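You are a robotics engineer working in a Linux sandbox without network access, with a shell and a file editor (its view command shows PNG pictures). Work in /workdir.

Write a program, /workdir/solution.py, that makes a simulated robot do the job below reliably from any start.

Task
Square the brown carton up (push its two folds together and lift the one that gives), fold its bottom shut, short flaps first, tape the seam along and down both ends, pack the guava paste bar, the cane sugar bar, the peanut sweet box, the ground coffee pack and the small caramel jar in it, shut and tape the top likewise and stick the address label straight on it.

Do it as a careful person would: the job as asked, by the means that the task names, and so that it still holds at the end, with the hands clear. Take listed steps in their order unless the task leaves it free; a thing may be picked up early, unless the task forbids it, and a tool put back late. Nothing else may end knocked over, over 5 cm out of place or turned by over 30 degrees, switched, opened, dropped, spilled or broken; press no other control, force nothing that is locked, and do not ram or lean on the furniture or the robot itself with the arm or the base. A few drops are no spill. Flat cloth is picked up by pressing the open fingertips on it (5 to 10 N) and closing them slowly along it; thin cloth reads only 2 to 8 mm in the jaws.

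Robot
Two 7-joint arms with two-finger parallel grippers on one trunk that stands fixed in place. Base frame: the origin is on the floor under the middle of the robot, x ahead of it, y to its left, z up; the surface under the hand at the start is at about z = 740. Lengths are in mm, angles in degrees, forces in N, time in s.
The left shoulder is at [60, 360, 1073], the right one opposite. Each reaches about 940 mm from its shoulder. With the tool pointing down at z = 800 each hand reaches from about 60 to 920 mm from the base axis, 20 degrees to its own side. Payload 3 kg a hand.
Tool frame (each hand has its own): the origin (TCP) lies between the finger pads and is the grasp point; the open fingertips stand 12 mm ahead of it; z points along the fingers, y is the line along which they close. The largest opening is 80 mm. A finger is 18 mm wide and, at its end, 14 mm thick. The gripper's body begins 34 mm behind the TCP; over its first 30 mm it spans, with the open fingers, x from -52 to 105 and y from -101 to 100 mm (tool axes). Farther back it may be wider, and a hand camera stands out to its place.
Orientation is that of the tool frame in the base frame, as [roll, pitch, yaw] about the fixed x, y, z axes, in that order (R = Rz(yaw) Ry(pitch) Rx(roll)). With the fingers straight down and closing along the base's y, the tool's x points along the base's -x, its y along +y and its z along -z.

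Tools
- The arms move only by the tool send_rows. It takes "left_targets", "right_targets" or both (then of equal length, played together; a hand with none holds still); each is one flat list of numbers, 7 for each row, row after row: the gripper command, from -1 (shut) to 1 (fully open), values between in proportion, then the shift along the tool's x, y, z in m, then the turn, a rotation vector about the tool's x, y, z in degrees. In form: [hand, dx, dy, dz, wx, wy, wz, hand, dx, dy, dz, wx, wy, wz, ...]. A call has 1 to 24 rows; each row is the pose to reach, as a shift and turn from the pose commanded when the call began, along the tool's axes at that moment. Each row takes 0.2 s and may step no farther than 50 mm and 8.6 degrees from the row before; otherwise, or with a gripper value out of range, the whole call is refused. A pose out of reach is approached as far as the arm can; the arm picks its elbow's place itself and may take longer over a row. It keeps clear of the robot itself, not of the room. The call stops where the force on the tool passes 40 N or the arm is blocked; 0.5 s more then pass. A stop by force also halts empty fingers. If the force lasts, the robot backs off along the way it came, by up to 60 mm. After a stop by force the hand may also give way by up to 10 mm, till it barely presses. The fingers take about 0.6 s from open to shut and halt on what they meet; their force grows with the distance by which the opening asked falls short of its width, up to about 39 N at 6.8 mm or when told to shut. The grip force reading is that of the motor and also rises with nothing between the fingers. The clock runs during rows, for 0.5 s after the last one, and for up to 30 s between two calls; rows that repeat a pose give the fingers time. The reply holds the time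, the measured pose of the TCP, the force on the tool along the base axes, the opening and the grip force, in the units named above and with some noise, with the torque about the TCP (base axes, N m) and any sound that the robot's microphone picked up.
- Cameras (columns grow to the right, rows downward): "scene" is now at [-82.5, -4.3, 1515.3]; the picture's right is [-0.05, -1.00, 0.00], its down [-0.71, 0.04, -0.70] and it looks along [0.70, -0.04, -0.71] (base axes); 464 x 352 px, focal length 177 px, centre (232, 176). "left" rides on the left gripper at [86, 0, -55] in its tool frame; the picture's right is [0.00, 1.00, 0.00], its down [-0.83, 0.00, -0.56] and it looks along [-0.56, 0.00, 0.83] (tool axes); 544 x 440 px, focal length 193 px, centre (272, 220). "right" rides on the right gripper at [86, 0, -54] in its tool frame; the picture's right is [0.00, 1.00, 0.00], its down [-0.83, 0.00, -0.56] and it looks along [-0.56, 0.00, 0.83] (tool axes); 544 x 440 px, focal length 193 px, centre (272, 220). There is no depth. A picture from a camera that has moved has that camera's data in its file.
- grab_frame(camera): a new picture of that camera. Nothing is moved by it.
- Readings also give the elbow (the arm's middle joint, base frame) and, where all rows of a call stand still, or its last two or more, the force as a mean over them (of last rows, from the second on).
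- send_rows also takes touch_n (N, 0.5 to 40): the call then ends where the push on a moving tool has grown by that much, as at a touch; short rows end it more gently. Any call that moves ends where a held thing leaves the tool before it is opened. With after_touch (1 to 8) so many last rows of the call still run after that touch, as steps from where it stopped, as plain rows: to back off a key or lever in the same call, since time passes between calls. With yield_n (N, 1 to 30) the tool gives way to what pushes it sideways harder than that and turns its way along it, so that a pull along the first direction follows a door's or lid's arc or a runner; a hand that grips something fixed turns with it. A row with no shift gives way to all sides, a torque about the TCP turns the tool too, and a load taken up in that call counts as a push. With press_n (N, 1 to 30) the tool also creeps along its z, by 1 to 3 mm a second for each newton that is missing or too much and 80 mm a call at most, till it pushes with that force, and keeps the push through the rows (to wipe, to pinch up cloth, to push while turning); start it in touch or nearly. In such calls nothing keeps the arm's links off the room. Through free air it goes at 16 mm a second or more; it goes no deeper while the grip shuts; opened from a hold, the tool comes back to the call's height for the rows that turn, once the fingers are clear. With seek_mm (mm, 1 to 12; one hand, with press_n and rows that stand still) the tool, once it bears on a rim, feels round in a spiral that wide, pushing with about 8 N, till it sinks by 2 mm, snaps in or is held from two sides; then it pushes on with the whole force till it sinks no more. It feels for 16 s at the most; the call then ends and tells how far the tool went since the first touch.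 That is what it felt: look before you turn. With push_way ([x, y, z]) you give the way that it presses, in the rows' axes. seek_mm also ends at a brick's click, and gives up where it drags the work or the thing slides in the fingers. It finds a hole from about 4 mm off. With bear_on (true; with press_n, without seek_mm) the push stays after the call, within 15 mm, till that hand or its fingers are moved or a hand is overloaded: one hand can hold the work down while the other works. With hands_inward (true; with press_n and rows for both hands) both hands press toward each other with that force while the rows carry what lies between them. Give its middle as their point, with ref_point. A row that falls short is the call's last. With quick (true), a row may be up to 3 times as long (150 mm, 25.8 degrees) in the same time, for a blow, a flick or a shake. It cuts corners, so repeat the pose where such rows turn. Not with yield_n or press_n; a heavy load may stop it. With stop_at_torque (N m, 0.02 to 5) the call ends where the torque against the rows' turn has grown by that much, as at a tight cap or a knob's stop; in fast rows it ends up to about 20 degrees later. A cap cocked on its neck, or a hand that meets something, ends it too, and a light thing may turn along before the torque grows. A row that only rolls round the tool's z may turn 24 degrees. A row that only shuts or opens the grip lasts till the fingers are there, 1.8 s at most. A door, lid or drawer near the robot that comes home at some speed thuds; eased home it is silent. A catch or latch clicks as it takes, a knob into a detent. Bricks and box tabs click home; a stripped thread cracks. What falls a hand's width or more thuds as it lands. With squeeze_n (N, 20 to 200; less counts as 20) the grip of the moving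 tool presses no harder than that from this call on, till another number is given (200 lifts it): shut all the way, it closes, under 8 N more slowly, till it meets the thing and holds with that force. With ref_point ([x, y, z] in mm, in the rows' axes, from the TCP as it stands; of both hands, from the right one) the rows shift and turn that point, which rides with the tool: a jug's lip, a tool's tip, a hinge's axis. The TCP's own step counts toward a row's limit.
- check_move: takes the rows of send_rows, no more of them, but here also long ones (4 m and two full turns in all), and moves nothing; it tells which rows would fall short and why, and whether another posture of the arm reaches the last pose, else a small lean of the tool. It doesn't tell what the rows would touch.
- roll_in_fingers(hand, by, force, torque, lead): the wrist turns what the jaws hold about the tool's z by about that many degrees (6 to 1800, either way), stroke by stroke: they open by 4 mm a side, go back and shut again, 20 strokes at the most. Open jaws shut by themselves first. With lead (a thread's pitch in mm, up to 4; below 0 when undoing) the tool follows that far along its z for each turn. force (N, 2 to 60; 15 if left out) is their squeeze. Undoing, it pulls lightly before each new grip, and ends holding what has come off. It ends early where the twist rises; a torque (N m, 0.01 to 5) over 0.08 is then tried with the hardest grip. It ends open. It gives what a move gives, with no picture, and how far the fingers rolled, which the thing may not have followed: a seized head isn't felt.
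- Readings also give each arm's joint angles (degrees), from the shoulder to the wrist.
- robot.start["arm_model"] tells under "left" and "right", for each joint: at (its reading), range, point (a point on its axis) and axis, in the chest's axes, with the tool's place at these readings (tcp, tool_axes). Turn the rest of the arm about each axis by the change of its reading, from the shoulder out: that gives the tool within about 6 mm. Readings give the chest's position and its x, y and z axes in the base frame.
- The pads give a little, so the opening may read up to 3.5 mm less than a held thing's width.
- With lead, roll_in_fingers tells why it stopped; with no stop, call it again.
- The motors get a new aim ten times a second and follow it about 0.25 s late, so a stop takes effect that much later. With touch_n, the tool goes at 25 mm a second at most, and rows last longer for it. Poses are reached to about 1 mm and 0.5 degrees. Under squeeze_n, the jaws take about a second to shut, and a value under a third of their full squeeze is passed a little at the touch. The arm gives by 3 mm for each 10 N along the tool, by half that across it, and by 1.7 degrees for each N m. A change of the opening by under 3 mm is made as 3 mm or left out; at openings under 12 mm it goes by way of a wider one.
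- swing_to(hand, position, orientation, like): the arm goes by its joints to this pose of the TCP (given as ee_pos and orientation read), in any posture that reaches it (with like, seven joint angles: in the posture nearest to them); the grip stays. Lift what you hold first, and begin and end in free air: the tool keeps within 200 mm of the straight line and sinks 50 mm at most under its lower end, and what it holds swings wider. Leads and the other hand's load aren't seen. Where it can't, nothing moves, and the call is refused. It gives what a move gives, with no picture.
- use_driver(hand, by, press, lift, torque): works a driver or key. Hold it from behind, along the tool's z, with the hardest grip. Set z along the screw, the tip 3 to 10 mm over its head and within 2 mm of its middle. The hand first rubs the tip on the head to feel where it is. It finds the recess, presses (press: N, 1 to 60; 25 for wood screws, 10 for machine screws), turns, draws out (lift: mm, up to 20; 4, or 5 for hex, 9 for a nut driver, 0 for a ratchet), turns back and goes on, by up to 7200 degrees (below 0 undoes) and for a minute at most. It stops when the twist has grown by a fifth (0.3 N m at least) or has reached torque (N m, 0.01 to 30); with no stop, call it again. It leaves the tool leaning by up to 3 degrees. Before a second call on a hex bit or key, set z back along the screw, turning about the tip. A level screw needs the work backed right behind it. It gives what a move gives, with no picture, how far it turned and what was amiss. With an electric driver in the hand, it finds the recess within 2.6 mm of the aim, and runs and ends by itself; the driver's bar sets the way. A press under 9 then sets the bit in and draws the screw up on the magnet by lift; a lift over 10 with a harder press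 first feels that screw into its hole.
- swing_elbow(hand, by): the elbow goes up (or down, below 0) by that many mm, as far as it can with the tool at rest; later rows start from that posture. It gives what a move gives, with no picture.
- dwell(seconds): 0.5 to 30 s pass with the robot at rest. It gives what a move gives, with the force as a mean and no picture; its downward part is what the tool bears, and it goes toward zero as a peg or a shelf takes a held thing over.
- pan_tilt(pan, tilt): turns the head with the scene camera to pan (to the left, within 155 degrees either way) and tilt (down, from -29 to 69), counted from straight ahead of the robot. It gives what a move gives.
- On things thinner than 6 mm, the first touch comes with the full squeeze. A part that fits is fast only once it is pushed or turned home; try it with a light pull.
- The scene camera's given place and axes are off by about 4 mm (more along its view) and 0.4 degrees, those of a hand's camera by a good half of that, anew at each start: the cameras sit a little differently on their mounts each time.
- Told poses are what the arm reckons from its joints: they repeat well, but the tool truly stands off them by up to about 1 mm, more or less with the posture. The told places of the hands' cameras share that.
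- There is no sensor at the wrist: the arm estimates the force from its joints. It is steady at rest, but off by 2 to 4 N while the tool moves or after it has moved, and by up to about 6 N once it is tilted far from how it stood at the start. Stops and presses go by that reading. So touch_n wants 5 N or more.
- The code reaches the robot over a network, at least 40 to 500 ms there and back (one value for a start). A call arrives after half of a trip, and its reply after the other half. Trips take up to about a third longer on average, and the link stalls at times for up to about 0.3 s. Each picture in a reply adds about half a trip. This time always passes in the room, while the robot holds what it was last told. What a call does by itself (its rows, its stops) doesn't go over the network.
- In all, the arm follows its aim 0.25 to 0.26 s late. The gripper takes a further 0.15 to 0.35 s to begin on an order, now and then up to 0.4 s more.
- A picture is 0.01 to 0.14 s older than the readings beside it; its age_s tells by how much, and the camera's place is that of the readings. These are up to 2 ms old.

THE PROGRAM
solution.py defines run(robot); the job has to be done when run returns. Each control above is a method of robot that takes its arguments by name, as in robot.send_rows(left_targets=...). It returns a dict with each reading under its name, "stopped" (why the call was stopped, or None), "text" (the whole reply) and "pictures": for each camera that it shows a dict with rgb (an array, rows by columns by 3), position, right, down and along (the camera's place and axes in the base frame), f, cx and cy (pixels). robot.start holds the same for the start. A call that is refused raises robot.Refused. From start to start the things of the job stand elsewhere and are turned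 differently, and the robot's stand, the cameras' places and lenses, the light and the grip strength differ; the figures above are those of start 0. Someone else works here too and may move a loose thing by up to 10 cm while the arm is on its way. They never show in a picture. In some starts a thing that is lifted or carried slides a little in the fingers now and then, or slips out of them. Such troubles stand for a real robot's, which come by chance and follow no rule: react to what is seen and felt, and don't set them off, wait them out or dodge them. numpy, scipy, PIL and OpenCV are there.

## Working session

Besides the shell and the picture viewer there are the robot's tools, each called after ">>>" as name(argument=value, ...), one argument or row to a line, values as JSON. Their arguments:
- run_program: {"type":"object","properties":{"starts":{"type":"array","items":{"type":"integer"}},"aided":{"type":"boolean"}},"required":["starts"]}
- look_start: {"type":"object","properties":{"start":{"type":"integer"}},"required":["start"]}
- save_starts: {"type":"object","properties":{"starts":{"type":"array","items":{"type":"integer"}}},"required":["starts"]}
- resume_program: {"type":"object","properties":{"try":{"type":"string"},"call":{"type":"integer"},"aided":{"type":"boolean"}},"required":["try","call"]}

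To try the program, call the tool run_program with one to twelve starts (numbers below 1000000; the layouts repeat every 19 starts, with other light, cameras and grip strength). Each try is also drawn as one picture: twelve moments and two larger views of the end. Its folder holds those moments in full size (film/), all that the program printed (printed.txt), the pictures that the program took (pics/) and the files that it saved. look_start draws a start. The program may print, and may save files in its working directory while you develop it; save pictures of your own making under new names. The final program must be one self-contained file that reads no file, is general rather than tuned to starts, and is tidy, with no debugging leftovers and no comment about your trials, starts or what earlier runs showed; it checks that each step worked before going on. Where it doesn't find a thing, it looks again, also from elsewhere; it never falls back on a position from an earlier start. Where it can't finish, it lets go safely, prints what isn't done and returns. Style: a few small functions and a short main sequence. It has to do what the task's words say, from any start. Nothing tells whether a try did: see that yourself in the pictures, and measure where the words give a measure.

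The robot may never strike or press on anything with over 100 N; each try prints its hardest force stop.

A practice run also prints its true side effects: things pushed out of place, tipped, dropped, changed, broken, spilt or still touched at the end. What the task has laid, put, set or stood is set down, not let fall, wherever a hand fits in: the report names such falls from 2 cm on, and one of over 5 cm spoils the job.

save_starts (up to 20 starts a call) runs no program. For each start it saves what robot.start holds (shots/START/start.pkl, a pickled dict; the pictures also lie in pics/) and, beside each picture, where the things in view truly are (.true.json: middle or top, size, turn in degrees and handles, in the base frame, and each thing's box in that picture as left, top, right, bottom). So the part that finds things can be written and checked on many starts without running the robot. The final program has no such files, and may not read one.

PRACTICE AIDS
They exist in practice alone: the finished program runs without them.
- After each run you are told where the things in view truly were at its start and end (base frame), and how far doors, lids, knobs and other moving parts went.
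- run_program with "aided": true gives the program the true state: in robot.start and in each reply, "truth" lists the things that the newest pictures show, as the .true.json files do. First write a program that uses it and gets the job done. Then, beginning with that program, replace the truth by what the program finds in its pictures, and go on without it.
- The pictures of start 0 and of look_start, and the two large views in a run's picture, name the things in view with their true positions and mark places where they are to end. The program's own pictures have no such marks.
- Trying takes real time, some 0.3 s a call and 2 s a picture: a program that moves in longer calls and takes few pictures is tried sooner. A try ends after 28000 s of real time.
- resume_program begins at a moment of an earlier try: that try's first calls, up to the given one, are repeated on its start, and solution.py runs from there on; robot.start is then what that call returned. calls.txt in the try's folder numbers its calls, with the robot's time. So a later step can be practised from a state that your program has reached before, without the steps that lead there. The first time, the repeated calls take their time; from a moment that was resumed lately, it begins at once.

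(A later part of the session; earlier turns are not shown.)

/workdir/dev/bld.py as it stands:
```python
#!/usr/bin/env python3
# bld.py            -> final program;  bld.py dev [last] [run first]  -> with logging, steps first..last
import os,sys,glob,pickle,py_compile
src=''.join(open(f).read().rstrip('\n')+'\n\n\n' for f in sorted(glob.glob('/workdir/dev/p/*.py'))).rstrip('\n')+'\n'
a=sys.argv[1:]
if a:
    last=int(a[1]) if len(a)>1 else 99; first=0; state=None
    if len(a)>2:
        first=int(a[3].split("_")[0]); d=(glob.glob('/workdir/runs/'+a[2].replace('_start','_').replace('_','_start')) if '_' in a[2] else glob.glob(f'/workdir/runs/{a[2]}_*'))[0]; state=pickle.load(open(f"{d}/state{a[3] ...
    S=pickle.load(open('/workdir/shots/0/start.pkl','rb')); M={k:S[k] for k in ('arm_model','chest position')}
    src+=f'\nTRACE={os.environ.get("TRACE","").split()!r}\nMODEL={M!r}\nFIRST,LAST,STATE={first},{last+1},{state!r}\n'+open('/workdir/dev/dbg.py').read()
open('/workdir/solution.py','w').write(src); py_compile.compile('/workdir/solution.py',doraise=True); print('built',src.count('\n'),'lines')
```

View /tmp/a.png

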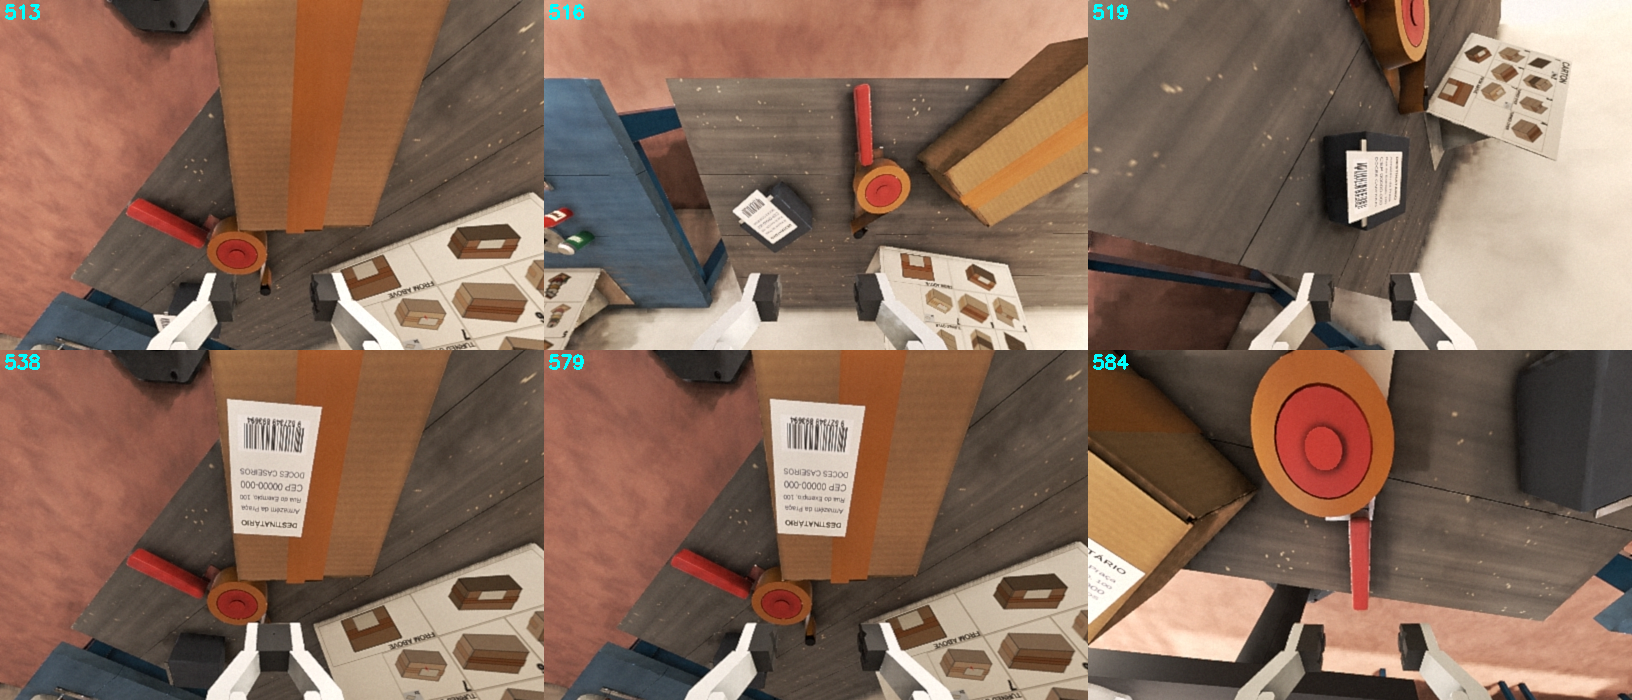

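```bash
cd /workdir/dev; cat p/e_square.py; cat ../runs/177_start216/printed.txt | cut -c1-250
```

```text
# ---------------------------------------------------------------- squaring the carton

def astride(carton, fold, corner):
    """The right hand over the lying tube's upper right edge: one finger on its side, one above its top.

    fold tells how far to the left of the carton's middle the fold on the table lies.
    """
    (c, s), lean = cs(corner), np.interp(corner, (40, 60), (-0.04, 0.12))
    R = frame(lean * carton.w - 0.36 * carton.u - Z, -heading(carton.yaw + 40))
    lower = 80 * R[2, 1]
    tip = carton.at(15, fold - 242 - 170 * c + lower * min(c / s, lean), max(4 + 170 * s - lower, 4))
    return tip - R @ (-9, -40, 12), R, 80


def at_folds(carton, corner, apart=0):
    """Both hands' fingers against the lying carton's folds while it opens to that corner angle.

    A steep wall meets the left hand's body instead of its fingers. The hand draws back
    for that at first; once the wall is too steep to wedge it, the carton slides instead.
    """
    def overhang(angle):
        return max(9, 54 - 55 / np.tan(np.radians(angle)))

    left = 120 + 85 * cs(carton.corner)[0] + overhang(np.clip(corner + 3, carton.corner, max(68, carton.corner)))
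    fold = left - overhang(corner) + 5 * (corner > carton.corner)
    return dict(left=(carton.at(0, left + apart, 13.5), down(carton.w), 50),
                right=astride(carton, fold - apart, corner))


def above_by(ways, height):
    return {hand: raised(way, height) for hand, way in ways.items()}


def in_turn(*ways):
    """Way points for both hands, one after another, as a list for each hand."""
    return {hand: [way[hand] for way in ways] for hand in ways[0]}


def flat_clearance(carton, obstacles):
    """How far the flat carton, and the hands that open it, keep from obstacles."""
    sheet = block(carton.at(0, 0, 6), (WALL + 2 * FLAP, 2 * (END + SIDE), 12))
    hands = [*at_folds(carton, 2, 12).values(), at_folds(carton, 92, 12)["left"]]
    return min(room(hands, obstacles), gap(skin(sheet, 20), obstacles))


def flat_spot(obstacles):
    options = [Carton(586, y, 0, "lying", 2) for y in nearest_first(-90, -130, 130)]
    return roomiest(options, lambda option: flat_clearance(option, obstacles), 12)


def slide_flat(bench):
    """Slide the flat carton under the fingertips to its spot."""
    def fingertips(carton):
        return {hand: (carton.at(-30, 120 * side, 22.5 - 0.75 * side), down(-carton.u), 60)
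                for hand, side in SIDES.items()}

    goal = flat_spot(bench.obstacles())
    for _ in range(4):
        carton = bench.find_flat_carton()
        if np.hypot(carton.x - goal.x, carton.y - goal.y) < 8 and abs(carton.yaw) < 3:
            return
        bench.move(**in_turn(above_by(fingertips(carton), 140), above_by(fingertips(carton), 12)))
        bench.move(**fingertips(carton), step=4)
        bench.move(**fingertips(goal), step=15, swivel=2)
        bench.move(**above_by(fingertips(goal), 150))
    raise Failed("the flat carton does not follow the fingers")


def open_out(bench):
    """Push the folds together and lift the one that gives until the side walls stand upright."""
    carton, corner = bench.carton, bench.carton.corner
    start = at_folds(carton, corner, 12)
    for hand, (p, R, _) in start.items():
        bench.swing(hand, p + 160 * Z, R)
    bench.move(**above_by(start, 30))
    bench.move(**start, step=8)
    bench.move(**at_folds(carton, corner), step=4)
    if corner < 25:
        bench.press("right", np.interp(corner, (10, 25), (27, 18)), carton.w)
    for higher, force in ((5, 27), (9, 27), (16, 27), (25, 25), (34, 20)):
        if higher > corner + 1:
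            rise = 170 * (cs(higher)[1] - cs(corner)[1])
            bench.rub("right", rise * Z, force, carton.w, step=rise / 6)
            corner = higher
    miss = bench.aim["right"][0] - at_folds(carton, corner + 0.1)["right"][0]

    def on_arc(angle, slack=0):
        by = dict(left=slack * carton.w, right=miss * np.interp(angle, (72, 92), (1, 0)))
        return {hand: (p + by[hand], R, opening) for hand, (p, R, opening) in at_folds(carton, angle).items()}

    bench.move(**in_turn(*(on_arc(angle) for angle in (*steps(2, 70, 2.6), *steps(71.3, 83, 1.3)) if angle > corner + 1)))
    slack = 0.4 * max(0, np.linalg.norm(bench.force("left")) - 22)  # where the carton has stuck instead of sliding
    bench.move(**in_turn(*(on_arc(angle, slack) for angle in steps(84.2, 92, 1.3))))
    bench.press("right", 18, -Z, bear_on=True)
    require(bench.pose("right")[0][2] > TABLE + 168, "the carton has not opened")


def overbend(bench):
    """Bend the upright tube past square as far as it goes, since the creases spring back."""
    carton = bench.carton
    upright = bench.pose("right")[0]
    fold = (upright - astride(carton, 0, 90)[0]) @ carton.w
    bench.shift("left", 16 * carton.w + 16 * Z, step=6)
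    bench.move(left=[raised(bench.aim["left"], 200), (carton.at(0, fold + 200, 300),)])
    for first, last, force in ((90, 110, 17), (110, 132, 12)):
        arc = np.array([astride(carton, fold, corner)[0] for corner in steps(first, last, 2)])
        bench.move(right=[(p,) for p in bench.aim["right"][0] + arc[1:] - arc[0]], **bench.pushing("right", force, -Z))
    bench.press("right", 20, -Z, rows=10)
    there = bench.pose("right")[0]
    bent = 90 + np.degrees(np.arccos(min(1, 1 + (there - upright)[2] / 170)))
    fold = (there - astride(carton, 0, bent)[0]) @ carton.w
    bench.move(right=[raised(astride(carton, fold, corner), 6) for corner in steps(bent, 66, 4)])
    bench.shift("right", 160 * Z)
    bench.carton = replace(carton, y=carton.at(0, fold - 145, 0)[1], corner=72)


def square_up(bench):
    if bench.carton.corner > 2:
        bench.measure_carton()
    if bench.carton.corner < 8:
        slide_flat(bench)
    bench.carton = replace(bench.carton, corner=np.clip(bench.carton.corner, 2.5, 80))
    open_out(bench)
    overbend(bench)
    require(bench.measure_carton().corner > 55, "the carton has sprung back")


def work_spot(bench):
    """The standing carton, turned so that both arms get at its ends and placed clear of the gun."""
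    y = max(-25, gun_stand(bench, bench.obstacles(GUN)).at(GRIP, 0, 0)[1] + 262)
    return dict(x=626, y=y, yaw=np.interp(y, (-30, 70), (-45, -39)))


def stand_up(bench):
    """Take the lying tube by its upper bottom flap and stand it with that end up."""
    carton = bench.carton
    goal = Carton(**work_spot(bench), stance="bottom up", corner=carton.corner)
    p, R = carton.at(-121, -SIDE * cs(carton.corner)[0], 175), frame(carton.u, -carton.w)
    bench.park("left")
    bench.move(right=[(p + 170 * Z, down(-carton.u), 40), (p - 36 * carton.u + 120 * Z, R),
                      (p - 36 * carton.u,), (p,)])
    bench.grip("right", 0)
    require(bench.width("right") > 1.2, "the flap is not between the fingers")
    bench.shift("right", 170 * Z, step=25)
    hanging = goal.at(0, 0, 158) - goal.across
    bench.move(right=[(hanging + 60 * Y, down(-Y)), (hanging, down(-goal.u))])
    bench.move(right=(goal.at(0, 0, FLAP - 10) - goal.across,), step=10)
    bench.grip("right", 28)
    bench.shift("right", 120 * Z)
    bench.carton = goal
    bench.measure_carton()


Trouble at 'square the carton up': stopped in row 7 (right hand): the force on the tool passed its limit at 40 N (the readings are from after the stop); the commanded pose is now the measured one
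```

```bash
cd /workdir/dev && ./bld.py && diff <(cat p_177/*.py) <(cat p/*.py); python -m pyflakes ../solution.py 2>&1 | head; grep -c "dev only" ../solution.py
```

```text
built 1681 lines
1109,1112c1109,1113
<     """Draw the gun toward the robot with the fingertips on its roll."""
<     body, R = bench.things[GUN].body(), down(X, 8)
<     points, p = np.vstack([skin(b, 30) for b in body]), body[1].middle + (-25, 0, 52)
<     shift = roomiest([vec(-by, y, 0) for y in (0, 40, -40, 80, -80)],
---
>     """Draw the gun toward the robot with the fingertips on its roll, the hand as upright as its reach allows."""
>     body = bench.things[GUN].body()
>     points, p = np.vstack([skin(b, 30) for b in body]), body[1].middle + (-30, 0, 52)
>     R = down(X, np.interp(span(p), (800, 890), (8, 40)))
>     shift = roomiest([vec(-part * by, y, 0) for part in (1, 0.75, 0.5) for y in nearest_first(0, -160, 160, 40)],
1143c1144
<     if handle > 800 and roll < min(handle + 60, 880):
---
>     if handle > 800 and roll < min(handle + 60, 960):
python3.13: No module named pyflakes
0
```

>>> run_program(
  starts=[208,212,213,215,217,221,224,226,228,229,235,239],
)

```text
start 208: the program ran to its end; ended at 1091 s after 549 calls; force stops 0; side effects: none; picture: runs/179_start208/film.png
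truly, at the start (base frame, mm): brown carton middle [663.0, 72.0, 742.0], turned -87.0 degrees; guava paste bar middle [610.0, 280.0, 756.0], turned -88.0 degrees; brown carton inside top [619.0, 70.0, 828.0], turned -87.0 degrees; cane sugar bar middle [705.0, 280.0, 754.0], turned -88.0 degrees; peanut sweet box middle [867.0, 281.0, 757.0], turned 126.0 degrees; ground coffee pack middle [736.0, 390.0, 759.0], turned 148.0 degrees; small caramel jar middle [571.0, 403.0, 770.0], turned -113.0 degrees; address label middle [695.0, -485.0, 815.0], turned -90.0 degrees; brown carton left bottom flap middle [572.0, 103.0, 749.0], turned to 0.0 degrees (shut 90.0, open 0.0); brown carton left wall middle [662.0, 107.0, 749.0], turned to 2.0 degrees (shut 90.0, open 0.0); brown carton back bottom flap middle [577.0, -102.0, 752.0], turned to 0.0 degrees (shut 90.0, open 0.0); brown carton front bottom flap middle [570.0, 68.0, 742.0], turned to 0.0 degrees (shut 90.0, open 0.0); brown carton left top flap middle [752.0, 111.0, 749.0], turned to 0.0 degrees (shut 90.0, open 0.0); brown carton front top flap middle [757.0, 76.0, 742.0], turned to 0.0 degrees (shut 90.0, open 0.0); brown carton back wall middle [671.0, -98.0, 752.0], turned to 178.0 degrees (shut 90.0, open 0.0)
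truly, at the end (base frame, mm): brown carton middle [565.0, -84.0, 792.0], turned 136.0 degrees; address label middle [597.0, -47.0, 845.0], turned -134.0 degrees; red tape gun middle [724.0, -316.0, 769.0], turned 2.0 degrees; brown carton left top flap middle [681.0, -76.0, 839.0], turned to 89.9 degrees (shut 90.0, open 0.0); label feeder middle [721.0, -485.0, 777.0], turned -90.0 degrees; brown carton front top flap middle [596.0, -53.0, 843.0], turned to 90.1 degrees (shut 90.0, open 0.0); brown carton left wall middle [713.0, -106.0, 792.0], turned to 89.3 degrees (shut 90.0, open 0.0); brown carton right top flap middle [569.0, 35.0, 839.0], turned to 89.9 degrees (shut 90.0, open 0.0); brown carton back top flap middle [655.0, 11.0, 843.0], turned to 90.0 degrees (shut 90.0, open 0.0); brown carton right wall middle [538.0, 64.0, 792.0], turned to 89.3 degrees (shut 90.0, open 0.0); brown carton back wall middle [685.0, 42.0, 792.0], turned to 90.7 degrees (shut 90.0, open 0.0)
truly, parts that move: brown carton left bottom flap turns from 90 (shut) to 0 (open) degrees: 0 at the start, 0 to 125 on the way, 89.7 at the end; brown carton left wall turns from 90 (shut) to 0 (open) degrees: 2 at the start, 2 to 135 on the way, 89.3 at the end; brown carton back bottom flap turns from 90 (shut) to 0 (open) degrees: 0 at the start, -90.1 to 90.3 on the way, 90 at the end; brown carton front bottom flap turns from 90 (shut) to 0 (open) degrees: 0 at the start, -108.8 to 90.3 on the way, 90 at the end; brown carton left top flap turns from 90 (shut) to 0 (open) degrees: 0 at the start, -99.9 to 127 on the way, 89.9 at the end; brown carton front top flap turns from 90 (shut) to 0 (open) degrees: 0 at the start, -89.3 to 90.3 on the way, 90.1 at the end; brown carton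 back wall turns from 90 (shut) to 0 (open) degrees: 178 at the start, 45 to 178 on the way, 90.7 at the end; brown carton back top flap turns from 90 (shut) to 0 (open) degrees: 0 at the start, -108.5 to 90.3 on the way, 90 at the end
Trouble at 'make room': it slipped out of the fingers
Trouble at 'pack the cane sugar bar': the fingers have missed

start 212: the program ran to its end; ended at 1290 s after 551 calls; force stops 1, the hardest at 40 N; side effects: none; picture: runs/179_start212/film.png
truly, at the start (base frame, mm): guava paste bar middle [640.0, 247.0, 756.0], turned 70.0 degrees; brown carton inside top [665.0, 25.0, 828.0], turned -90.0 degrees; cane sugar bar middle [889.0, 184.0, 754.0], turned 103.0 degrees; peanut sweet box middle [727.0, 263.0, 757.0], turned 109.0 degrees; ground coffee pack middle [784.0, 404.0, 759.0], turned -85.0 degrees; small caramel jar middle [615.0, 386.0, 770.0], turned -27.0 degrees; address label middle [695.0, -535.0, 815.0], turned -90.0 degrees; brown carton back bottom flap middle [616.0, -145.0, 752.0], turned to 0.0 degrees (shut 90.0, open 0.0); brown carton back wall middle [710.0, -145.0, 752.0], turned to 178.0 degrees (shut 90.0, open 0.0); brown carton front bottom flap middle [616.0, 25.0, 742.0], turned to 0.0 degrees (shut 90.0, open 0.0); brown carton left bottom flap middle [620.0, 60.0, 749.0], turned to 0.0 degrees (shut 90.0, open 0.0); brown carton back top flap middle [804.0, -145.0, 752.0], turned to 0.0 degrees (shut 90.0, open 0.0); red tape gun middle [724.0, -366.0, 769.0], turned 2.0 degrees; brown carton left wall middle [710.0, 60.0, 749.0], turned to 2.0 degrees (shut 90.0, open 0.0); brown carton front top flap middle [804.0, 25.0, 742.0], turned to 0.0 degrees (shut 90.0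, open 0.0); brown carton left top flap middle [800.0, 60.0, 749.0], turned to 0.0 degrees (shut 90.0, open 0.0)
truly, at the end (base frame, mm): brown carton middle [574.0, -87.0, 792.0], turned 139.0 degrees; address label middle [603.0, -50.0, 845.0], turned -131.0 degrees; red tape gun middle [724.0, -368.0, 769.0], turned 1.0 degrees; brown carton left top flap middle [689.0, -73.0, 839.0], turned to 89.9 degrees (shut 90.0, open 0.0); brown carton front top flap middle [602.0, -54.0, 843.0], turned to 90.1 degrees (shut 90.0, open 0.0); label feeder middle [721.0, -535.0, 777.0], turned -90.0 degrees; brown carton left wall middle [722.0, -101.0, 792.0], turned to 89.2 degrees (shut 90.0, open 0.0); brown carton right top flap middle [572.0, 32.0, 839.0], turned to 89.9 degrees (shut 90.0, open 0.0); brown carton back top flap middle [658.0, 13.0, 843.0], turned to 90.0 degrees (shut 90.0, open 0.0); brown carton right wall middle [539.0, 60.0, 792.0], turned to 89.2 degrees (shut 90.0, open 0.0); brown carton back wall middle [687.0, 45.0, 792.0], turned to 90.8 degrees (shut 90.0, open 0.0)
truly, parts that move: brown carton back bottom flap turns from 90 (shut) to 0 (open) degrees: 0 at the start, -92.3 to 90.3 on the way, 90 at the end; brown carton back wall turns from 90 (shut) to 0 (open) degrees: 178 at the start, 45 to 178 on the way, 90.8 at the end; brown carton front bottom flap turns from 90 (shut) to 0 (open) degrees: 0 at the start, -109.5 to 90.3 on the way, 90 at the end; brown carton left bottom flap turns from 90 (shut) to 0 (open) degrees: 0 at the start, 0 to 124.1 on the way, 89.7 at the end; brown carton back top flap turns from 90 (shut) to 0 (open) degrees: 0 at the start, -108.7 to 90.3 on the way, 90 at the end; brown carton left wall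 turns from 90 (shut) to 0 (open) degrees: 2 at the start, 2 to 135 on the way, 89.2 at the end; brown carton front top flap turns from 90 (shut) to 0 (open) degrees: 0 at the start, -89.5 to 90.3 on the way, 90.1 at the end; brown carton left top flap turns from 90 (shut) to 0 (open) degrees: 0 at the start, -100.7 to 126.1 on the way, 89.9 at the end
Trouble at 'square the carton up': stopped in row 7 (right hand): the force on the tool passed its limit at 40 N (the readings are from after the stop); the commanded pose is now the measured one

start 213: the program ran to its end; ended at 1306 s after 479 calls; force stops 0; side effects: gift sugar was dropped, not set down; cane sugar bar was let fall 18 cm into its place; picture: runs/179_start213/film.png
truly, at the start (base frame, mm): brown carton middle [710.0, 175.0, 742.0], turned -90.0 degrees; guava paste bar middle [705.0, 369.0, 756.0], turned -170.0 degrees; brown carton inside top [665.0, 175.0, 828.0], turned -90.0 degrees; cane sugar bar middle [699.0, 594.0, 754.0], turned -83.0 degrees; peanut sweet box middle [860.0, 403.0, 757.0], turned -34.0 degrees; ground coffee pack middle [831.0, 554.0, 759.0], turned 152.0 degrees; small caramel jar middle [570.0, 477.0, 770.0], turned -170.0 degrees; address label middle [695.0, -385.0, 815.0], turned -90.0 degrees; brown carton left bottom flap middle [620.0, 210.0, 749.0], turned to 0.0 degrees (shut 90.0, open 0.0); brown carton front bottom flap middle [616.0, 175.0, 742.0], turned to 0.0 degrees (shut 90.0, open 0.0); brown carton back bottom flap middle [616.0, 5.0, 752.0], turned to 0.0 degrees (shut 90.0, open 0.0); brown carton right bottom flap middle [620.0, -30.0, 745.0], turned to -0.0 degrees (shut 90.0, open 0.0); brown carton left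 wall middle [710.0, 210.0, 749.0], turned to 2.0 degrees (shut 90.0, open 0.0)
truly, at the end (base frame, mm): brown carton middle [569.0, -19.0, 792.0], turned 139.0 degrees; guava paste bar middle [675.0, -10.0, 763.0], turned -130.0 degrees; brown carton inside top [627.0, 46.0, 748.0], turned 139.0 degrees; cane sugar bar middle [619.0, 46.0, 761.0], turned 94.0 degrees; peanut sweet box middle [860.0, 403.0, 757.0], turned -34.0 degrees; ground coffee pack middle [831.0, 554.0, 759.0], turned 152.0 degrees; small caramel jar middle [570.0, 477.0, 770.0], turned -170.0 degrees; address label middle [695.0, -385.0, 815.0], turned -90.0 degrees; brown carton back top flap middle [703.0, 142.0, 868.0], turned to -54.7 degrees (shut 90.0, open 0.0); brown carton right top flap middle [507.0, 150.0, 866.0], turned to -51.4 degrees (shut 90.0, open 0.0); label feeder middle [721.0, -385.0, 777.0], turned -90.0 degrees; brown carton front top flap middle [549.0, -42.0, 874.0], turned to -44.6 degrees (shut 90.0, open 0.0); brown carton right wall middle [533.0, 129.0, 792.0], turned to 87.9 degrees (shut 90.0, open 0.0); red tape gun middle [733.0, -205.0, 769.0], turned -10.0 degrees; brown carton back wall middle [680.0, 115.0, 792.0], turned to 92.1 degrees (shut 90.0, open 0.0); brown carton left top flap middle [742.0, -53.0, 867.0], turned to -50.3 degrees (shut 90.0, open 0.0)
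truly, parts that move: brown carton left bottom flap turns from 90 (shut) to 0 (open) degrees: 0 at the start, 0 to 123.2 on the way, 89.8 at the end; brown carton front bottom flap turns from 90 (shut) to 0 (open) degrees: 0 at the start, -108.7 to 90.3 on the way, 90.1 at the end; brown carton back bottom flap turns from 90 (shut) to 0 (open) degrees: 0 at the start, -89.5 to 90.3 on the way, 90 at the end; brown carton right bottom flap turns from 90 (shut) to 0 (open) degrees: -0 at the start, -0 to 124.5 on the way, 89.8 at the end; brown carton left wall turns from 90 (shut) to 0 (open) degrees: 2 at the start, 2 to 135 on the way, 87.9 at the end; brown carton left top flap turns from 90 (shut) to 0 (open) degrees: 0 at the start, -100 to 0 on the way, -50.3 at the end; brown carton front top flap turns from 90 (shut) to 0 (open) degrees: 0 at the start, -89.5 to 6.1 on the way, -44.6 at the end; brown carton right wall turns from 90 (shut) to 0 (open) degrees: 2 at the start, 2 to 135 on the way, 87.9 at the end
Trouble at 'pack the cane sugar bar': it slipped out of the fingers
Trouble at 'pack the cane sugar bar': a pose was out of reach
Trouble at 'pack the cane sugar bar': the arm finds no way there
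Trouble at 'pack the cane sugar bar': the arm finds no way there
Trouble at 'pack the cane sugar bar': a pose was out of reach
Trouble at 'pack the cane sugar bar': the arm finds no way there
Trouble at 'pack the cane sugar bar': a pose was out of reach
Trouble at 'pack the cane sugar bar': a pose was out of reach
Not done: pack the cane sugar bar; pack the peanut sweet box; pack the ground coffee pack; pack the small caramel jar; fold the short top flaps; fold the long top flaps; tape the top; lay the label on it; press the label on; put the gun back

start 215: the program ran to its end; ended at 1522 s after 724 calls; force stops 0; side effects: none; picture: runs/179_start215/film.png
truly, at the start (base frame, mm): brown carton middle [676.0, 15.0, 742.0], turned -80.0 degrees; guava paste bar middle [622.0, 216.0, 756.0], turned 133.0 degrees; brown carton inside top [632.0, 7.0, 828.0], turned -80.0 degrees; cane sugar bar middle [860.0, 263.0, 754.0], turned -134.0 degrees; peanut sweet box middle [738.0, 280.0, 757.0], turned -119.0 degrees; ground coffee pack middle [865.0, 412.0, 759.0], turned 116.0 degrees; small caramel jar middle [680.0, 434.0, 770.0], turned -130.0 degrees; address label middle [674.0, -577.0, 815.0], turned -70.0 degrees; brown carton back bottom flap middle [614.0, -169.0, 752.0], turned to 0.0 degrees (shut 90.0, open 0.0); brown carton back wall middle [707.0, -152.0, 752.0], turned to 178.0 degrees (shut 90.0, open 0.0); red tape gun middle [739.0, -374.0, 769.0], turned 0.0 degrees; brown carton back top flap middle [799.0, -135.0, 752.0], turned to 0.0 degrees (shut 90.0, open 0.0); brown carton left bottom flap middle [581.0, 33.0, 749.0], turned to 0.0 degrees (shut 90.0, open 0.0); brown carton left wall middle [669.0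, 50.0, 749.0], turned to 2.0 degrees (shut 90.0, open 0.0); brown carton front bottom flap middle [583.0, -2.0, 742.0], turned to 0.0 degrees (shut 90.0, open 0.0); brown carton left top flap middle [758.0, 66.0, 749.0], turned to 0.0 degrees (shut 90.0, open 0.0)
truly, at the end (base frame, mm): brown carton middle [696.0, 31.0, 876.0], turned 135.0 degrees; guava paste bar middle [600.0, 370.0, 756.0], turned 90.0 degrees; brown carton inside top [635.0, -30.0, 921.0], turned 135.0 degrees; cane sugar bar middle [860.0, 263.0, 754.0], turned -134.0 degrees; peanut sweet box middle [738.0, 280.0, 757.0], turned -119.0 degrees; ground coffee pack middle [865.0, 412.0, 759.0], turned 116.0 degrees; small caramel jar middle [680.0, 434.0, 770.0], turned -130.0 degrees; address label middle [674.0, -577.0, 815.0], turned -70.0 degrees; brown carton left bottom flap middle [689.0, -83.0, 923.0], turned to 90.0 degrees (shut 90.0, open 0.0); brown carton back bottom flap middle [599.0, -57.0, 927.0], turned to 90.1 degrees (shut 90.0, open 0.0); brown carton left wall middle [719.0, -114.0, 876.0], turned to 87.8 degrees (shut 90.0, open 0.0); brown carton back wall middle [569.0, -88.0, 876.0], turned to 92.2 degrees (shut 90.0, open 0.0); red tape gun middle [705.0, -375.0, 769.0], turned 0.0 degrees; brown carton right bottom flap middle [575.0, 26.0, 923.0], turned to 90.0 degrees (shut 90.0, open 0.0); brown carton right wall middle [546.0, 57.0, 876.0], turned to 87.8 degrees (shut 90.0, open 0.0); brown carton front bottom flap middle [665.0, 1.0, 927.0], turned to 90.3 degrees (shut 90.0, open 0.0)
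truly, parts that move: brown carton back bottom flap turns from 90 (shut) to 0 (open) degrees: 0 at the start, -89.3 to 90.3 on the way, 90.1 at the end; brown carton back wall turns from 90 (shut) to 0 (open) degrees: 178 at the start, 45 to 178 on the way, 92.2 at the end; brown carton back top flap turns from 90 (shut) to 0 (open) degrees: 0 at the start, -0.7 to 1 on the way, 0.2 at the end; brown carton left bottom flap turns from 90 (shut) to 0 (open) degrees: 0 at the start, 0 to 128.4 on the way, 90 at the end; brown carton left wall turns from 90 (shut) to 0 (open) degrees: 2 at the start, 2 to 135 on the way, 87.8 at the end; brown carton front bottom flap turns from 90 (shut) to 0 (open) degrees: 0 at the start, -109.1 to 90.3 on the way, 90.3 at the end; brown carton left top flap turns from 90 (shut) to 0 (open) degrees: 0 at the start, 0 to 1.5 on the way, 1.5 at the end; brown carton front top flap turns from 90 (shut) to 0 (open) degrees: 0 at the start, -0.4 to 17.6 on the way, 6.8 at the end
Trouble at 'tape the bottom': an end is not taped
Trouble at 'tape the bottom': an end is not taped
Trouble at 'tape the bottom': an end is not taped
Trouble at 'tape the bottom': an end is not taped
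Trouble at 'tape the bottom': an end is not taped
Trouble at 'tape the bottom': an end is not taped
Trouble at 'tape the bottom': an end is not taped
Trouble at 'tape the bottom': an end is not taped
Not done: tape the bottom; turn the carton over; set it straight; spread the long top flaps; spread the short top flaps; pack the guava paste bar; pack the cane sugar bar; pack the peanut sweet box; pack the ground coffee pack; pack the small caramel jar; fold the short top flaps; fold the long top flaps; tape the top; lay the label on it; press the label on; put the gun back

start 217: the program ran to its end; ended at 1085 s after 577 calls; force stops 0; side effects: gift caramel broken; spilled 65 ml or g; gift caramel was dropped, not set down; something was spilt; picture: runs/179_start217/film.png
truly, at the start (base frame, mm): brown carton middle [682.0, 75.0, 742.0], turned -75.0 degrees; guava paste bar middle [616.0, 301.0, 756.0], turned -99.0 degrees; brown carton inside top [639.0, 63.0, 828.0], turned -75.0 degrees; cane sugar bar middle [697.0, 403.0, 754.0], turned 104.0 degrees; peanut sweet box middle [918.0, 271.0, 757.0], turned 93.0 degrees; ground coffee pack middle [830.0, 305.0, 759.0], turned -80.0 degrees; small caramel jar middle [715.0, 301.0, 770.0], turned -162.0 degrees; address label middle [880.0, -528.0, 815.0], turned -54.0 degrees; brown carton left wall middle [673.0, 109.0, 749.0], turned to 2.0 degrees (shut 90.0, open 0.0); brown carton left bottom flap middle [586.0, 85.0, 749.0], turned to 0.0 degrees (shut 90.0, open 0.0); brown carton left top flap middle [760.0, 132.0, 749.0], turned to 0.0 degrees (shut 90.0, open 0.0); brown carton front bottom flap middle [592.0, 50.0, 742.0], turned to 0.0 degrees (shut 90.0, open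 0.0); brown carton front top flap middle [773.0, 99.0, 742.0], turned to 0.0 degrees (shut 90.0, open 0.0); brown carton back bottom flap middle [636.0, -114.0, 752.0], turned to 0.0 degrees (shut 90.0, open 0.0)
truly, at the end (base frame, mm): brown carton middle [563.0, -87.0, 792.0], turned 134.0 degrees; guava paste bar middle [670.0, -89.0, 763.0], turned -136.0 degrees; brown carton inside top [625.0, -27.0, 748.0], turned 134.0 degrees; cane sugar bar middle [564.0, 17.0, 761.0], turned -134.0 degrees; peanut sweet box middle [645.0, -8.0, 761.0], turned 44.0 degrees; ground coffee pack middle [647.0, -8.0, 797.0], turned 44.0 degrees; small caramel jar middle [8426.0, 9996.0, -59982.0], turned -83.0 degrees; address label middle [880.0, -528.0, 815.0], turned -54.0 degrees; brown carton left top flap middle [732.0, -135.0, 867.0], turned to -50.5 degrees (shut 90.0, open 0.0); brown carton front top flap middle [541.0, -108.0, 874.0], turned to -44.2 degrees (shut 90.0, open 0.0); brown carton right top flap middle [514.0, 86.0, 867.0], turned to -50.7 degrees (shut 90.0, open 0.0); brown carton back top flap middle [708.0, 62.0, 868.0], turned to -54.4 degrees (shut 90.0, open 0.0); brown carton left wall middle [708.0, -112.0, 792.0], turned to 87.8 degrees (shut 90.0, open 0.0); red tape gun middle [806.0, -338.0, 769.0], turned -11.0 degrees; brown carton right wall middle [538.0, 63.0, 792.0], turned to 87.8 degrees (shut 90.0, open 0.0); brown carton back wall middle [683.0, 38.0, 792.0], turned to 92.2 degrees (shut 90.0, open 0.0)
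truly, parts that move: brown carton left wall turns from 90 (shut) to 0 (open) degrees: 2 at the start, 2 to 135 on the way, 87.8 at the end; brown carton left bottom flap turns from 90 (shut) to 0 (open) degrees: 0 at the start, 0 to 125 on the way, 89.8 at the end; brown carton left top flap turns from 90 (shut) to 0 (open) degrees: 0 at the start, -102.6 to 0.4 on the way, -50.5 at the end; brown carton front bottom flap turns from 90 (shut) to 0 (open) degrees: 0 at the start, -109.8 to 90.3 on the way, 90.1 at the end; brown carton front top flap turns from 90 (shut) to 0 (open) degrees: 0 at the start, -89.7 to 1.4 on the way, -44.2 at the end; brown carton back bottom flap turns from 90 (shut) to 0 (open) degrees: 0 at the start, -89.9 to 90.3 on the way, 90 at the end; brown carton back wall turns from 90 (shut) to 0 (open) degrees: 178 at the start, 45 to 178 on the way, 92.2 at the end; brown carton right bottom flap turns from 90 (shut) to 0 (open) degrees: -0 at the start, -0 to 129.1 on the way, 89.8 at the end
Trouble at 'pack the peanut sweet box': it slipped out of the fingers
Trouble at 'pack the small caramel jar': it slipped out of the fingers
Trouble at 'pack the small caramel jar': not to be seen: small caramel jar
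Trouble at 'pack the small caramel jar': not to be seen: small caramel jar
Trouble at 'pack the small caramel jar': not to be seen: small caramel jar
Trouble at 'pack the small caramel jar': not to be seen: small caramel jar
Trouble at 'pack the small caramel jar': not to be seen: small caramel jar
Trouble at 'pack the small caramel jar': not to be seen: small caramel jar
Trouble at 'pack the small caramel jar': not to be seen: small caramel jar
Not done: pack the small caramel jar; fold the short top flaps; fold the long top flaps; tape the top; lay the label on it; press the label on; put the gun back

start 221: the program ran to its end; ended at 1249 s after 532 calls; force stops 1, the hardest at 40 N; side effects: none; picture: runs/179_start221/film.png
truly, at the start (base frame, mm): brown carton middle [664.0, 110.0, 742.0], turned -76.0 degrees; guava paste bar middle [606.0, 307.0, 756.0], turned -79.0 degrees; brown carton inside top [621.0, 99.0, 828.0], turned -76.0 degrees; cane sugar bar middle [773.0, 333.0, 754.0], turned -78.0 degrees; peanut sweet box middle [928.0, 256.0, 757.0], turned -74.0 degrees; ground coffee pack middle [875.0, 444.0, 759.0], turned 156.0 degrees; small caramel jar middle [601.0, 459.0, 770.0], turned -116.0 degrees; address label middle [737.0, -512.0, 815.0], turned -61.0 degrees; brown carton back bottom flap middle [615.0, -78.0, 752.0], turned to 0.0 degrees (shut 90.0, open 0.0); brown carton back wall middle [706.0, -55.0, 752.0], turned to 178.0 degrees (shut 90.0, open 0.0); red tape gun middle [761.0, -326.0, 769.0], turned 5.0 degrees; brown carton back top flap middle [797.0, -32.0, 752.0], turned to 0.0 degrees (shut 90.0, open 0.0); brown carton left bottom flap middle [568.0, 122.0, 749.0], turned to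 0.0 degrees (shut 90.0, open 0.0); brown carton front bottom flap middle [573.0, 87.0, 742.0], turned to 0.0 degrees (shut 90.0, open 0.0); brown carton left wall middle [655.0, 144.0, 749.0], turned to 2.0 degrees (shut 90.0, open 0.0); label feeder middle [760.0, -500.0, 777.0], turned -61.0 degrees
truly, at the end (base frame, mm): brown carton middle [559.0, -97.0, 792.0], turned 133.0 degrees; guava paste bar middle [663.0, -103.0, 763.0], turned 43.0 degrees; brown carton inside top [623.0, -38.0, 748.0], turned 133.0 degrees; cane sugar bar middle [566.0, 11.0, 761.0], turned 42.0 degrees; peanut sweet box middle [928.0, 256.0, 757.0], turned -74.0 degrees; ground coffee pack middle [875.0, 444.0, 759.0], turned 156.0 degrees; small caramel jar middle [601.0, 459.0, 770.0], turned -116.0 degrees; address label middle [737.0, -512.0, 815.0], turned -61.0 degrees; brown carton left top flap middle [728.0, -151.0, 868.0], turned to -48.8 degrees (shut 90.0, open 0.0); brown carton front top flap middle [538.0, -117.0, 874.0], turned to -43.5 degrees (shut 90.0, open 0.0); brown carton right top flap middle [517.0, 75.0, 867.0], turned to -49.9 degrees (shut 90.0, open 0.0); red tape gun middle [769.0, -294.0, 769.0], turned -7.0 degrees; brown carton back top flap middle [712.0, 46.0, 868.0], turned to -54.8 degrees (shut 90.0, open 0.0); brown carton left wall middle [706.0, -127.0, 792.0], turned to 89.9 degrees (shut 90.0, open 0.0); label feeder middle [760.0, -500.0, 777.0], turned -61.0 degrees; brown carton right wall middle [540.0, 51.0, 792.0], turned to 89.9 degrees (shut 90.0, open 0.0)
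truly, parts that move: brown carton back bottom flap turns from 90 (shut) to 0 (open) degrees: 0 at the start, -89.5 to 90.3 on the way, 90 at the end; brown carton back wall turns from 90 (shut) to 0 (open) degrees: 178 at the start, 45 to 178 on the way, 90.1 at the end; brown carton back top flap turns from 90 (shut) to 0 (open) degrees: 0 at the start, -109.2 to 1.8 on the way, -54.8 at the end; brown carton left bottom flap turns from 90 (shut) to 0 (open) degrees: 0 at the start, 0 to 127.7 on the way, 89.7 at the end; brown carton front bottom flap turns from 90 (shut) to 0 (open) degrees: 0 at the start, -109.7 to 90.3 on the way, 90.1 at the end; brown carton left wall turns from 90 (shut) to 0 (open) degrees: 2 at the start, 2 to 135 on the way, 89.9 at the end; brown carton left top flap turns from 90 (shut) to 0 (open) degrees: 0 at the start, -99.2 to 0 on the way, -48.8 at the end; brown carton front top flap turns from 90 (shut) to 0 (open) degrees: 0 at the start, -89.3 to 1.9 on the way, -43.5 at the end
Trouble at 'square the carton up': stopped in row 7 (right hand): the force on the tool passed its limit at 40 N (the readings are from after the stop); the commanded pose is now the measured one
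Trouble at 'pack the peanut sweet box': the fingers have missed
Trouble at 'pack the peanut sweet box': the fingers have missed
Trouble at 'pack the peanut sweet box': the fingers have missed
Trouble at 'pack the peanut sweet box': the fingers have missed
Trouble at 'pack the peanut sweet box': the fingers have missed
Trouble at 'pack the peanut sweet box': the fingers have missed
Trouble at 'pack the peanut sweet box': the fingers have missed
Trouble at 'pack the peanut sweet box': the fingers have missed
Not done: pack the peanut sweet box; pack the ground coffee pack; pack the small caramel jar; fold the short top flaps; fold the long top flaps; tape the top; lay the label on it; press the label on; put the gun back

start 224: the program ran to its end; ended at 1056 s after 510 calls; force stops 0; side effects: none; picture: runs/179_start224/film.png
truly, at the start (base frame, mm): guava paste bar middle [625.0, 439.0, 756.0], turned -43.0 degrees; brown carton inside top [609.0, 223.0, 828.0], turned -78.0 degrees; cane sugar bar middle [886.0, 426.0, 754.0], turned 6.0 degrees; peanut sweet box middle [636.0, 630.0, 757.0], turned -101.0 degrees; ground coffee pack middle [807.0, 594.0, 759.0], turned -158.0 degrees; small caramel jar middle [554.0, 548.0, 770.0], turned 88.0 degrees; address label middle [765.0, -436.0, 815.0], turned -51.0 degrees; brown carton back bottom flap middle [596.0, 47.0, 752.0], turned to 0.0 degrees (shut 90.0, open 0.0); brown carton back wall middle [687.0, 66.0, 752.0], turned to 178.0 degrees (shut 90.0, open 0.0); brown carton front bottom flap middle [561.0, 213.0, 742.0], turned to 0.0 degrees (shut 90.0, open 0.0); brown carton left bottom flap middle [557.0, 248.0, 749.0], turned to 0.0 degrees (shut 90.0, open 0.0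); brown carton left wall middle [645.0, 267.0, 749.0], turned to 2.0 degrees (shut 90.0, open 0.0)
truly, at the end (base frame, mm): brown carton middle [572.0, -21.0, 792.0], turned 139.0 degrees; address label middle [597.0, 7.0, 845.0], turned -131.0 degrees; brown carton right top flap middle [570.0, 97.0, 839.0], turned to 89.8 degrees (shut 90.0, open 0.0); brown carton back top flap middle [658.0, 77.0, 843.0], turned to 90.0 degrees (shut 90.0, open 0.0); label feeder middle [785.0, -419.0, 777.0], turned -51.0 degrees; red tape gun middle [716.0, -205.0, 769.0], turned 13.0 degrees; brown carton right wall middle [538.0, 125.0, 792.0], turned to 89.9 degrees (shut 90.0, open 0.0); brown carton back wall middle [687.0, 110.0, 792.0], turned to 90.1 degrees (shut 90.0, open 0.0); brown carton front top flap middle [600.0, 12.0, 843.0], turned to 90.1 degrees (shut 90.0, open 0.0); brown carton left top flap middle [688.0, -7.0, 839.0], turned to 89.8 degrees (shut 90.0, open 0.0); brown carton left wall middle [720.0, -36.0, 792.0], turned to 89.9 degrees (shut 90.0, open 0.0)
truly, parts that move: brown carton back bottom flap turns from 90 (shut) to 0 (open) degrees: 0 at the start, -89.9 to 90.3 on the way, 90 at the end; brown carton back wall turns from 90 (shut) to 0 (open) degrees: 178 at the start, 45 to 178 on the way, 90.1 at the end; brown carton front bottom flap turns from 90 (shut) to 0 (open) degrees: 0 at the start, -109.4 to 90.3 on the way, 90 at the end; brown carton left bottom flap turns from 90 (shut) to 0 (open) degrees: 0 at the start, 0 to 123.8 on the way, 89.7 at the end; brown carton left wall turns from 90 (shut) to 0 (open) degrees: 2 at the start, 2 to 135 on the way, 89.9 at the end; brown carton left top flap turns from 90 (shut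) to 0 (open) degrees: 0 at the start, -100.3 to 127.1 on the way, 89.8 at the end; brown carton front top flap turns from 90 (shut) to 0 (open) degrees: 0 at the start, -89.7 to 90.3 on the way, 90.1 at the end; brown carton right wall turns from 90 (shut) to 0 (open) degrees: 2 at the start, 2 to 135 on the way, 89.9 at the end

start 226: the program ran to its end; ended at 1047 s after 511 calls; force stops 0; side effects: none; picture: runs/179_start226/film.png
truly, at the start (base frame, mm): guava paste bar middle [888.0, 256.0, 756.0], turned 135.0 degrees; brown carton inside top [665.0, 75.0, 828.0], turned -90.0 degrees; cane sugar bar middle [648.0, 271.0, 754.0], turned -12.0 degrees; peanut sweet box middle [821.0, 438.0, 757.0], turned -116.0 degrees; ground coffee pack middle [712.0, 410.0, 759.0], turned -14.0 degrees; small caramel jar middle [658.0, 490.0, 770.0], turned -168.0 degrees; address label middle [695.0, -485.0, 815.0], turned -90.0 degrees; brown carton back bottom flap middle [616.0, -95.0, 752.0], turned to 0.0 degrees (shut 90.0, open 0.0); brown carton back wall middle [710.0, -95.0, 752.0], turned to 178.0 degrees (shut 90.0, open 0.0); red tape gun middle [724.0, -316.0, 769.0], turned 2.0 degrees; brown carton back top flap middle [804.0, -95.0, 752.0], turned to 0.0 degrees (shut 90.0, open 0.0); brown carton left bottom flap middle [620.0, 110.0, 749.0], turned to 0.0 degrees (shut 90.0, open 0.0); brown carton front bottom flap middle [616.0, 75.0, 742.0], turned to 0.0 degrees (shut 90.0, open 0.0); label feeder middle [721.0, -485.0, 777.0], turned -90.0 degrees; brown carton left wall middle [710.0, 110.0, 749.0], turned to 2.0 degrees (shut 90.0, open 0.0); brown carton front top flap middle [804.0, 75.0, 742.0], turned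 to 0.0 degrees (shut 90.0, open 0.0)
truly, at the end (base frame, mm): brown carton middle [564.0, -81.0, 792.0], turned 136.0 degrees; address label middle [594.0, -45.0, 845.0], turned -134.0 degrees; red tape gun middle [724.0, -315.0, 769.0], turned 2.0 degrees; brown carton left top flap middle [679.0, -73.0, 839.0], turned to 89.8 degrees (shut 90.0, open 0.0); label feeder middle [721.0, -485.0, 777.0], turned -90.0 degrees; brown carton front top flap middle [594.0, -50.0, 843.0], turned to 90.1 degrees (shut 90.0, open 0.0); brown carton left wall middle [711.0, -102.0, 792.0], turned to 88.8 degrees (shut 90.0, open 0.0); brown carton right top flap middle [567.0, 38.0, 839.0], turned to 89.9 degrees (shut 90.0, open 0.0); brown carton back top flap middle [652.0, 15.0, 843.0], turned to 90.0 degrees (shut 90.0, open 0.0); brown carton right wall middle [536.0, 68.0, 792.0], turned to 88.8 degrees (shut 90.0, open 0.0); brown carton back wall middle [682.0, 46.0, 792.0], turned to 91.2 degrees (shut 90.0, open 0.0)
truly, parts that move: brown carton back bottom flap turns from 90 (shut) to 0 (open) degrees: 0 at the start, -89.8 to 90.3 on the way, 90 at the end; brown carton back wall turns from 90 (shut) to 0 (open) degrees: 178 at the start, 45 to 178 on the way, 91.2 at the end; brown carton back top flap turns from 90 (shut) to 0 (open) degrees: 0 at the start, -108.6 to 90.3 on the way, 90 at the end; brown carton left bottom flap turns from 90 (shut) to 0 (open) degrees: 0 at the start, 0 to 127.2 on the way, 89.7 at the end; brown carton front bottom flap turns from 90 (shut) to 0 (open) degrees: 0 at the start, -108.8 to 90.3 on the way, 90 at the end; brown carton left wall turns from 90 (shut) to 0 (open) degrees: 2 at the start, 2 to 135 on the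 way, 88.8 at the end; brown carton front top flap turns from 90 (shut) to 0 (open) degrees: 0 at the start, -89 to 90.3 on the way, 90.1 at the end; brown carton left top flap turns from 90 (shut) to 0 (open) degrees: 0 at the start, -100.5 to 124.8 on the way, 89.8 at the end

start 228: the program ran to its end; ended at 1003 s after 516 calls; force stops 0; side effects: none; picture: runs/179_start228/film.png
truly, at the start (base frame, mm): guava paste bar middle [575.0, 258.0, 756.0], turned -54.0 degrees; brown carton inside top [665.0, 75.0, 828.0], turned -90.0 degrees; cane sugar bar middle [755.0, 309.0, 754.0], turned -83.0 degrees; peanut sweet box middle [847.0, 295.0, 757.0], turned 52.0 degrees; ground coffee pack middle [794.0, 488.0, 759.0], turned 75.0 degrees; small caramel jar middle [665.0, 386.0, 770.0], turned -84.0 degrees; address label middle [695.0, -485.0, 815.0], turned -90.0 degrees; brown carton back bottom flap middle [616.0, -95.0, 752.0], turned to 0.0 degrees (shut 90.0, open 0.0); brown carton back wall middle [710.0, -95.0, 752.0], turned to 178.0 degrees (shut 90.0, open 0.0); brown carton right bottom flap middle [620.0, -130.0, 745.0], turned to -0.0 degrees (shut 90.0, open 0.0); brown carton back top flap middle [804.0, -95.0, 752.0], turned to 0.0 degrees (shut 90.0, open 0.0); brown carton front bottom flap middle [616.0, 75.0, 742.0], turned to 0.0 degrees (shut 90.0, open 0.0); red tape gun middle [724.0, -316.0, 769.0], turned 2.0 degrees; brown carton left bottom flap middle [620.0, 110.0, 749.0], turned to 0.0 degrees (shut 90.0, open 0.0); brown carton left wall middle [710.0, 110.0, 749.0], turned to 2.0 degrees (shut 90.0, open 0.0); brown carton front top flap middle [804.0, 75.0, 742.0], turned to 0.0 degrees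 (shut 90.0, open 0.0)
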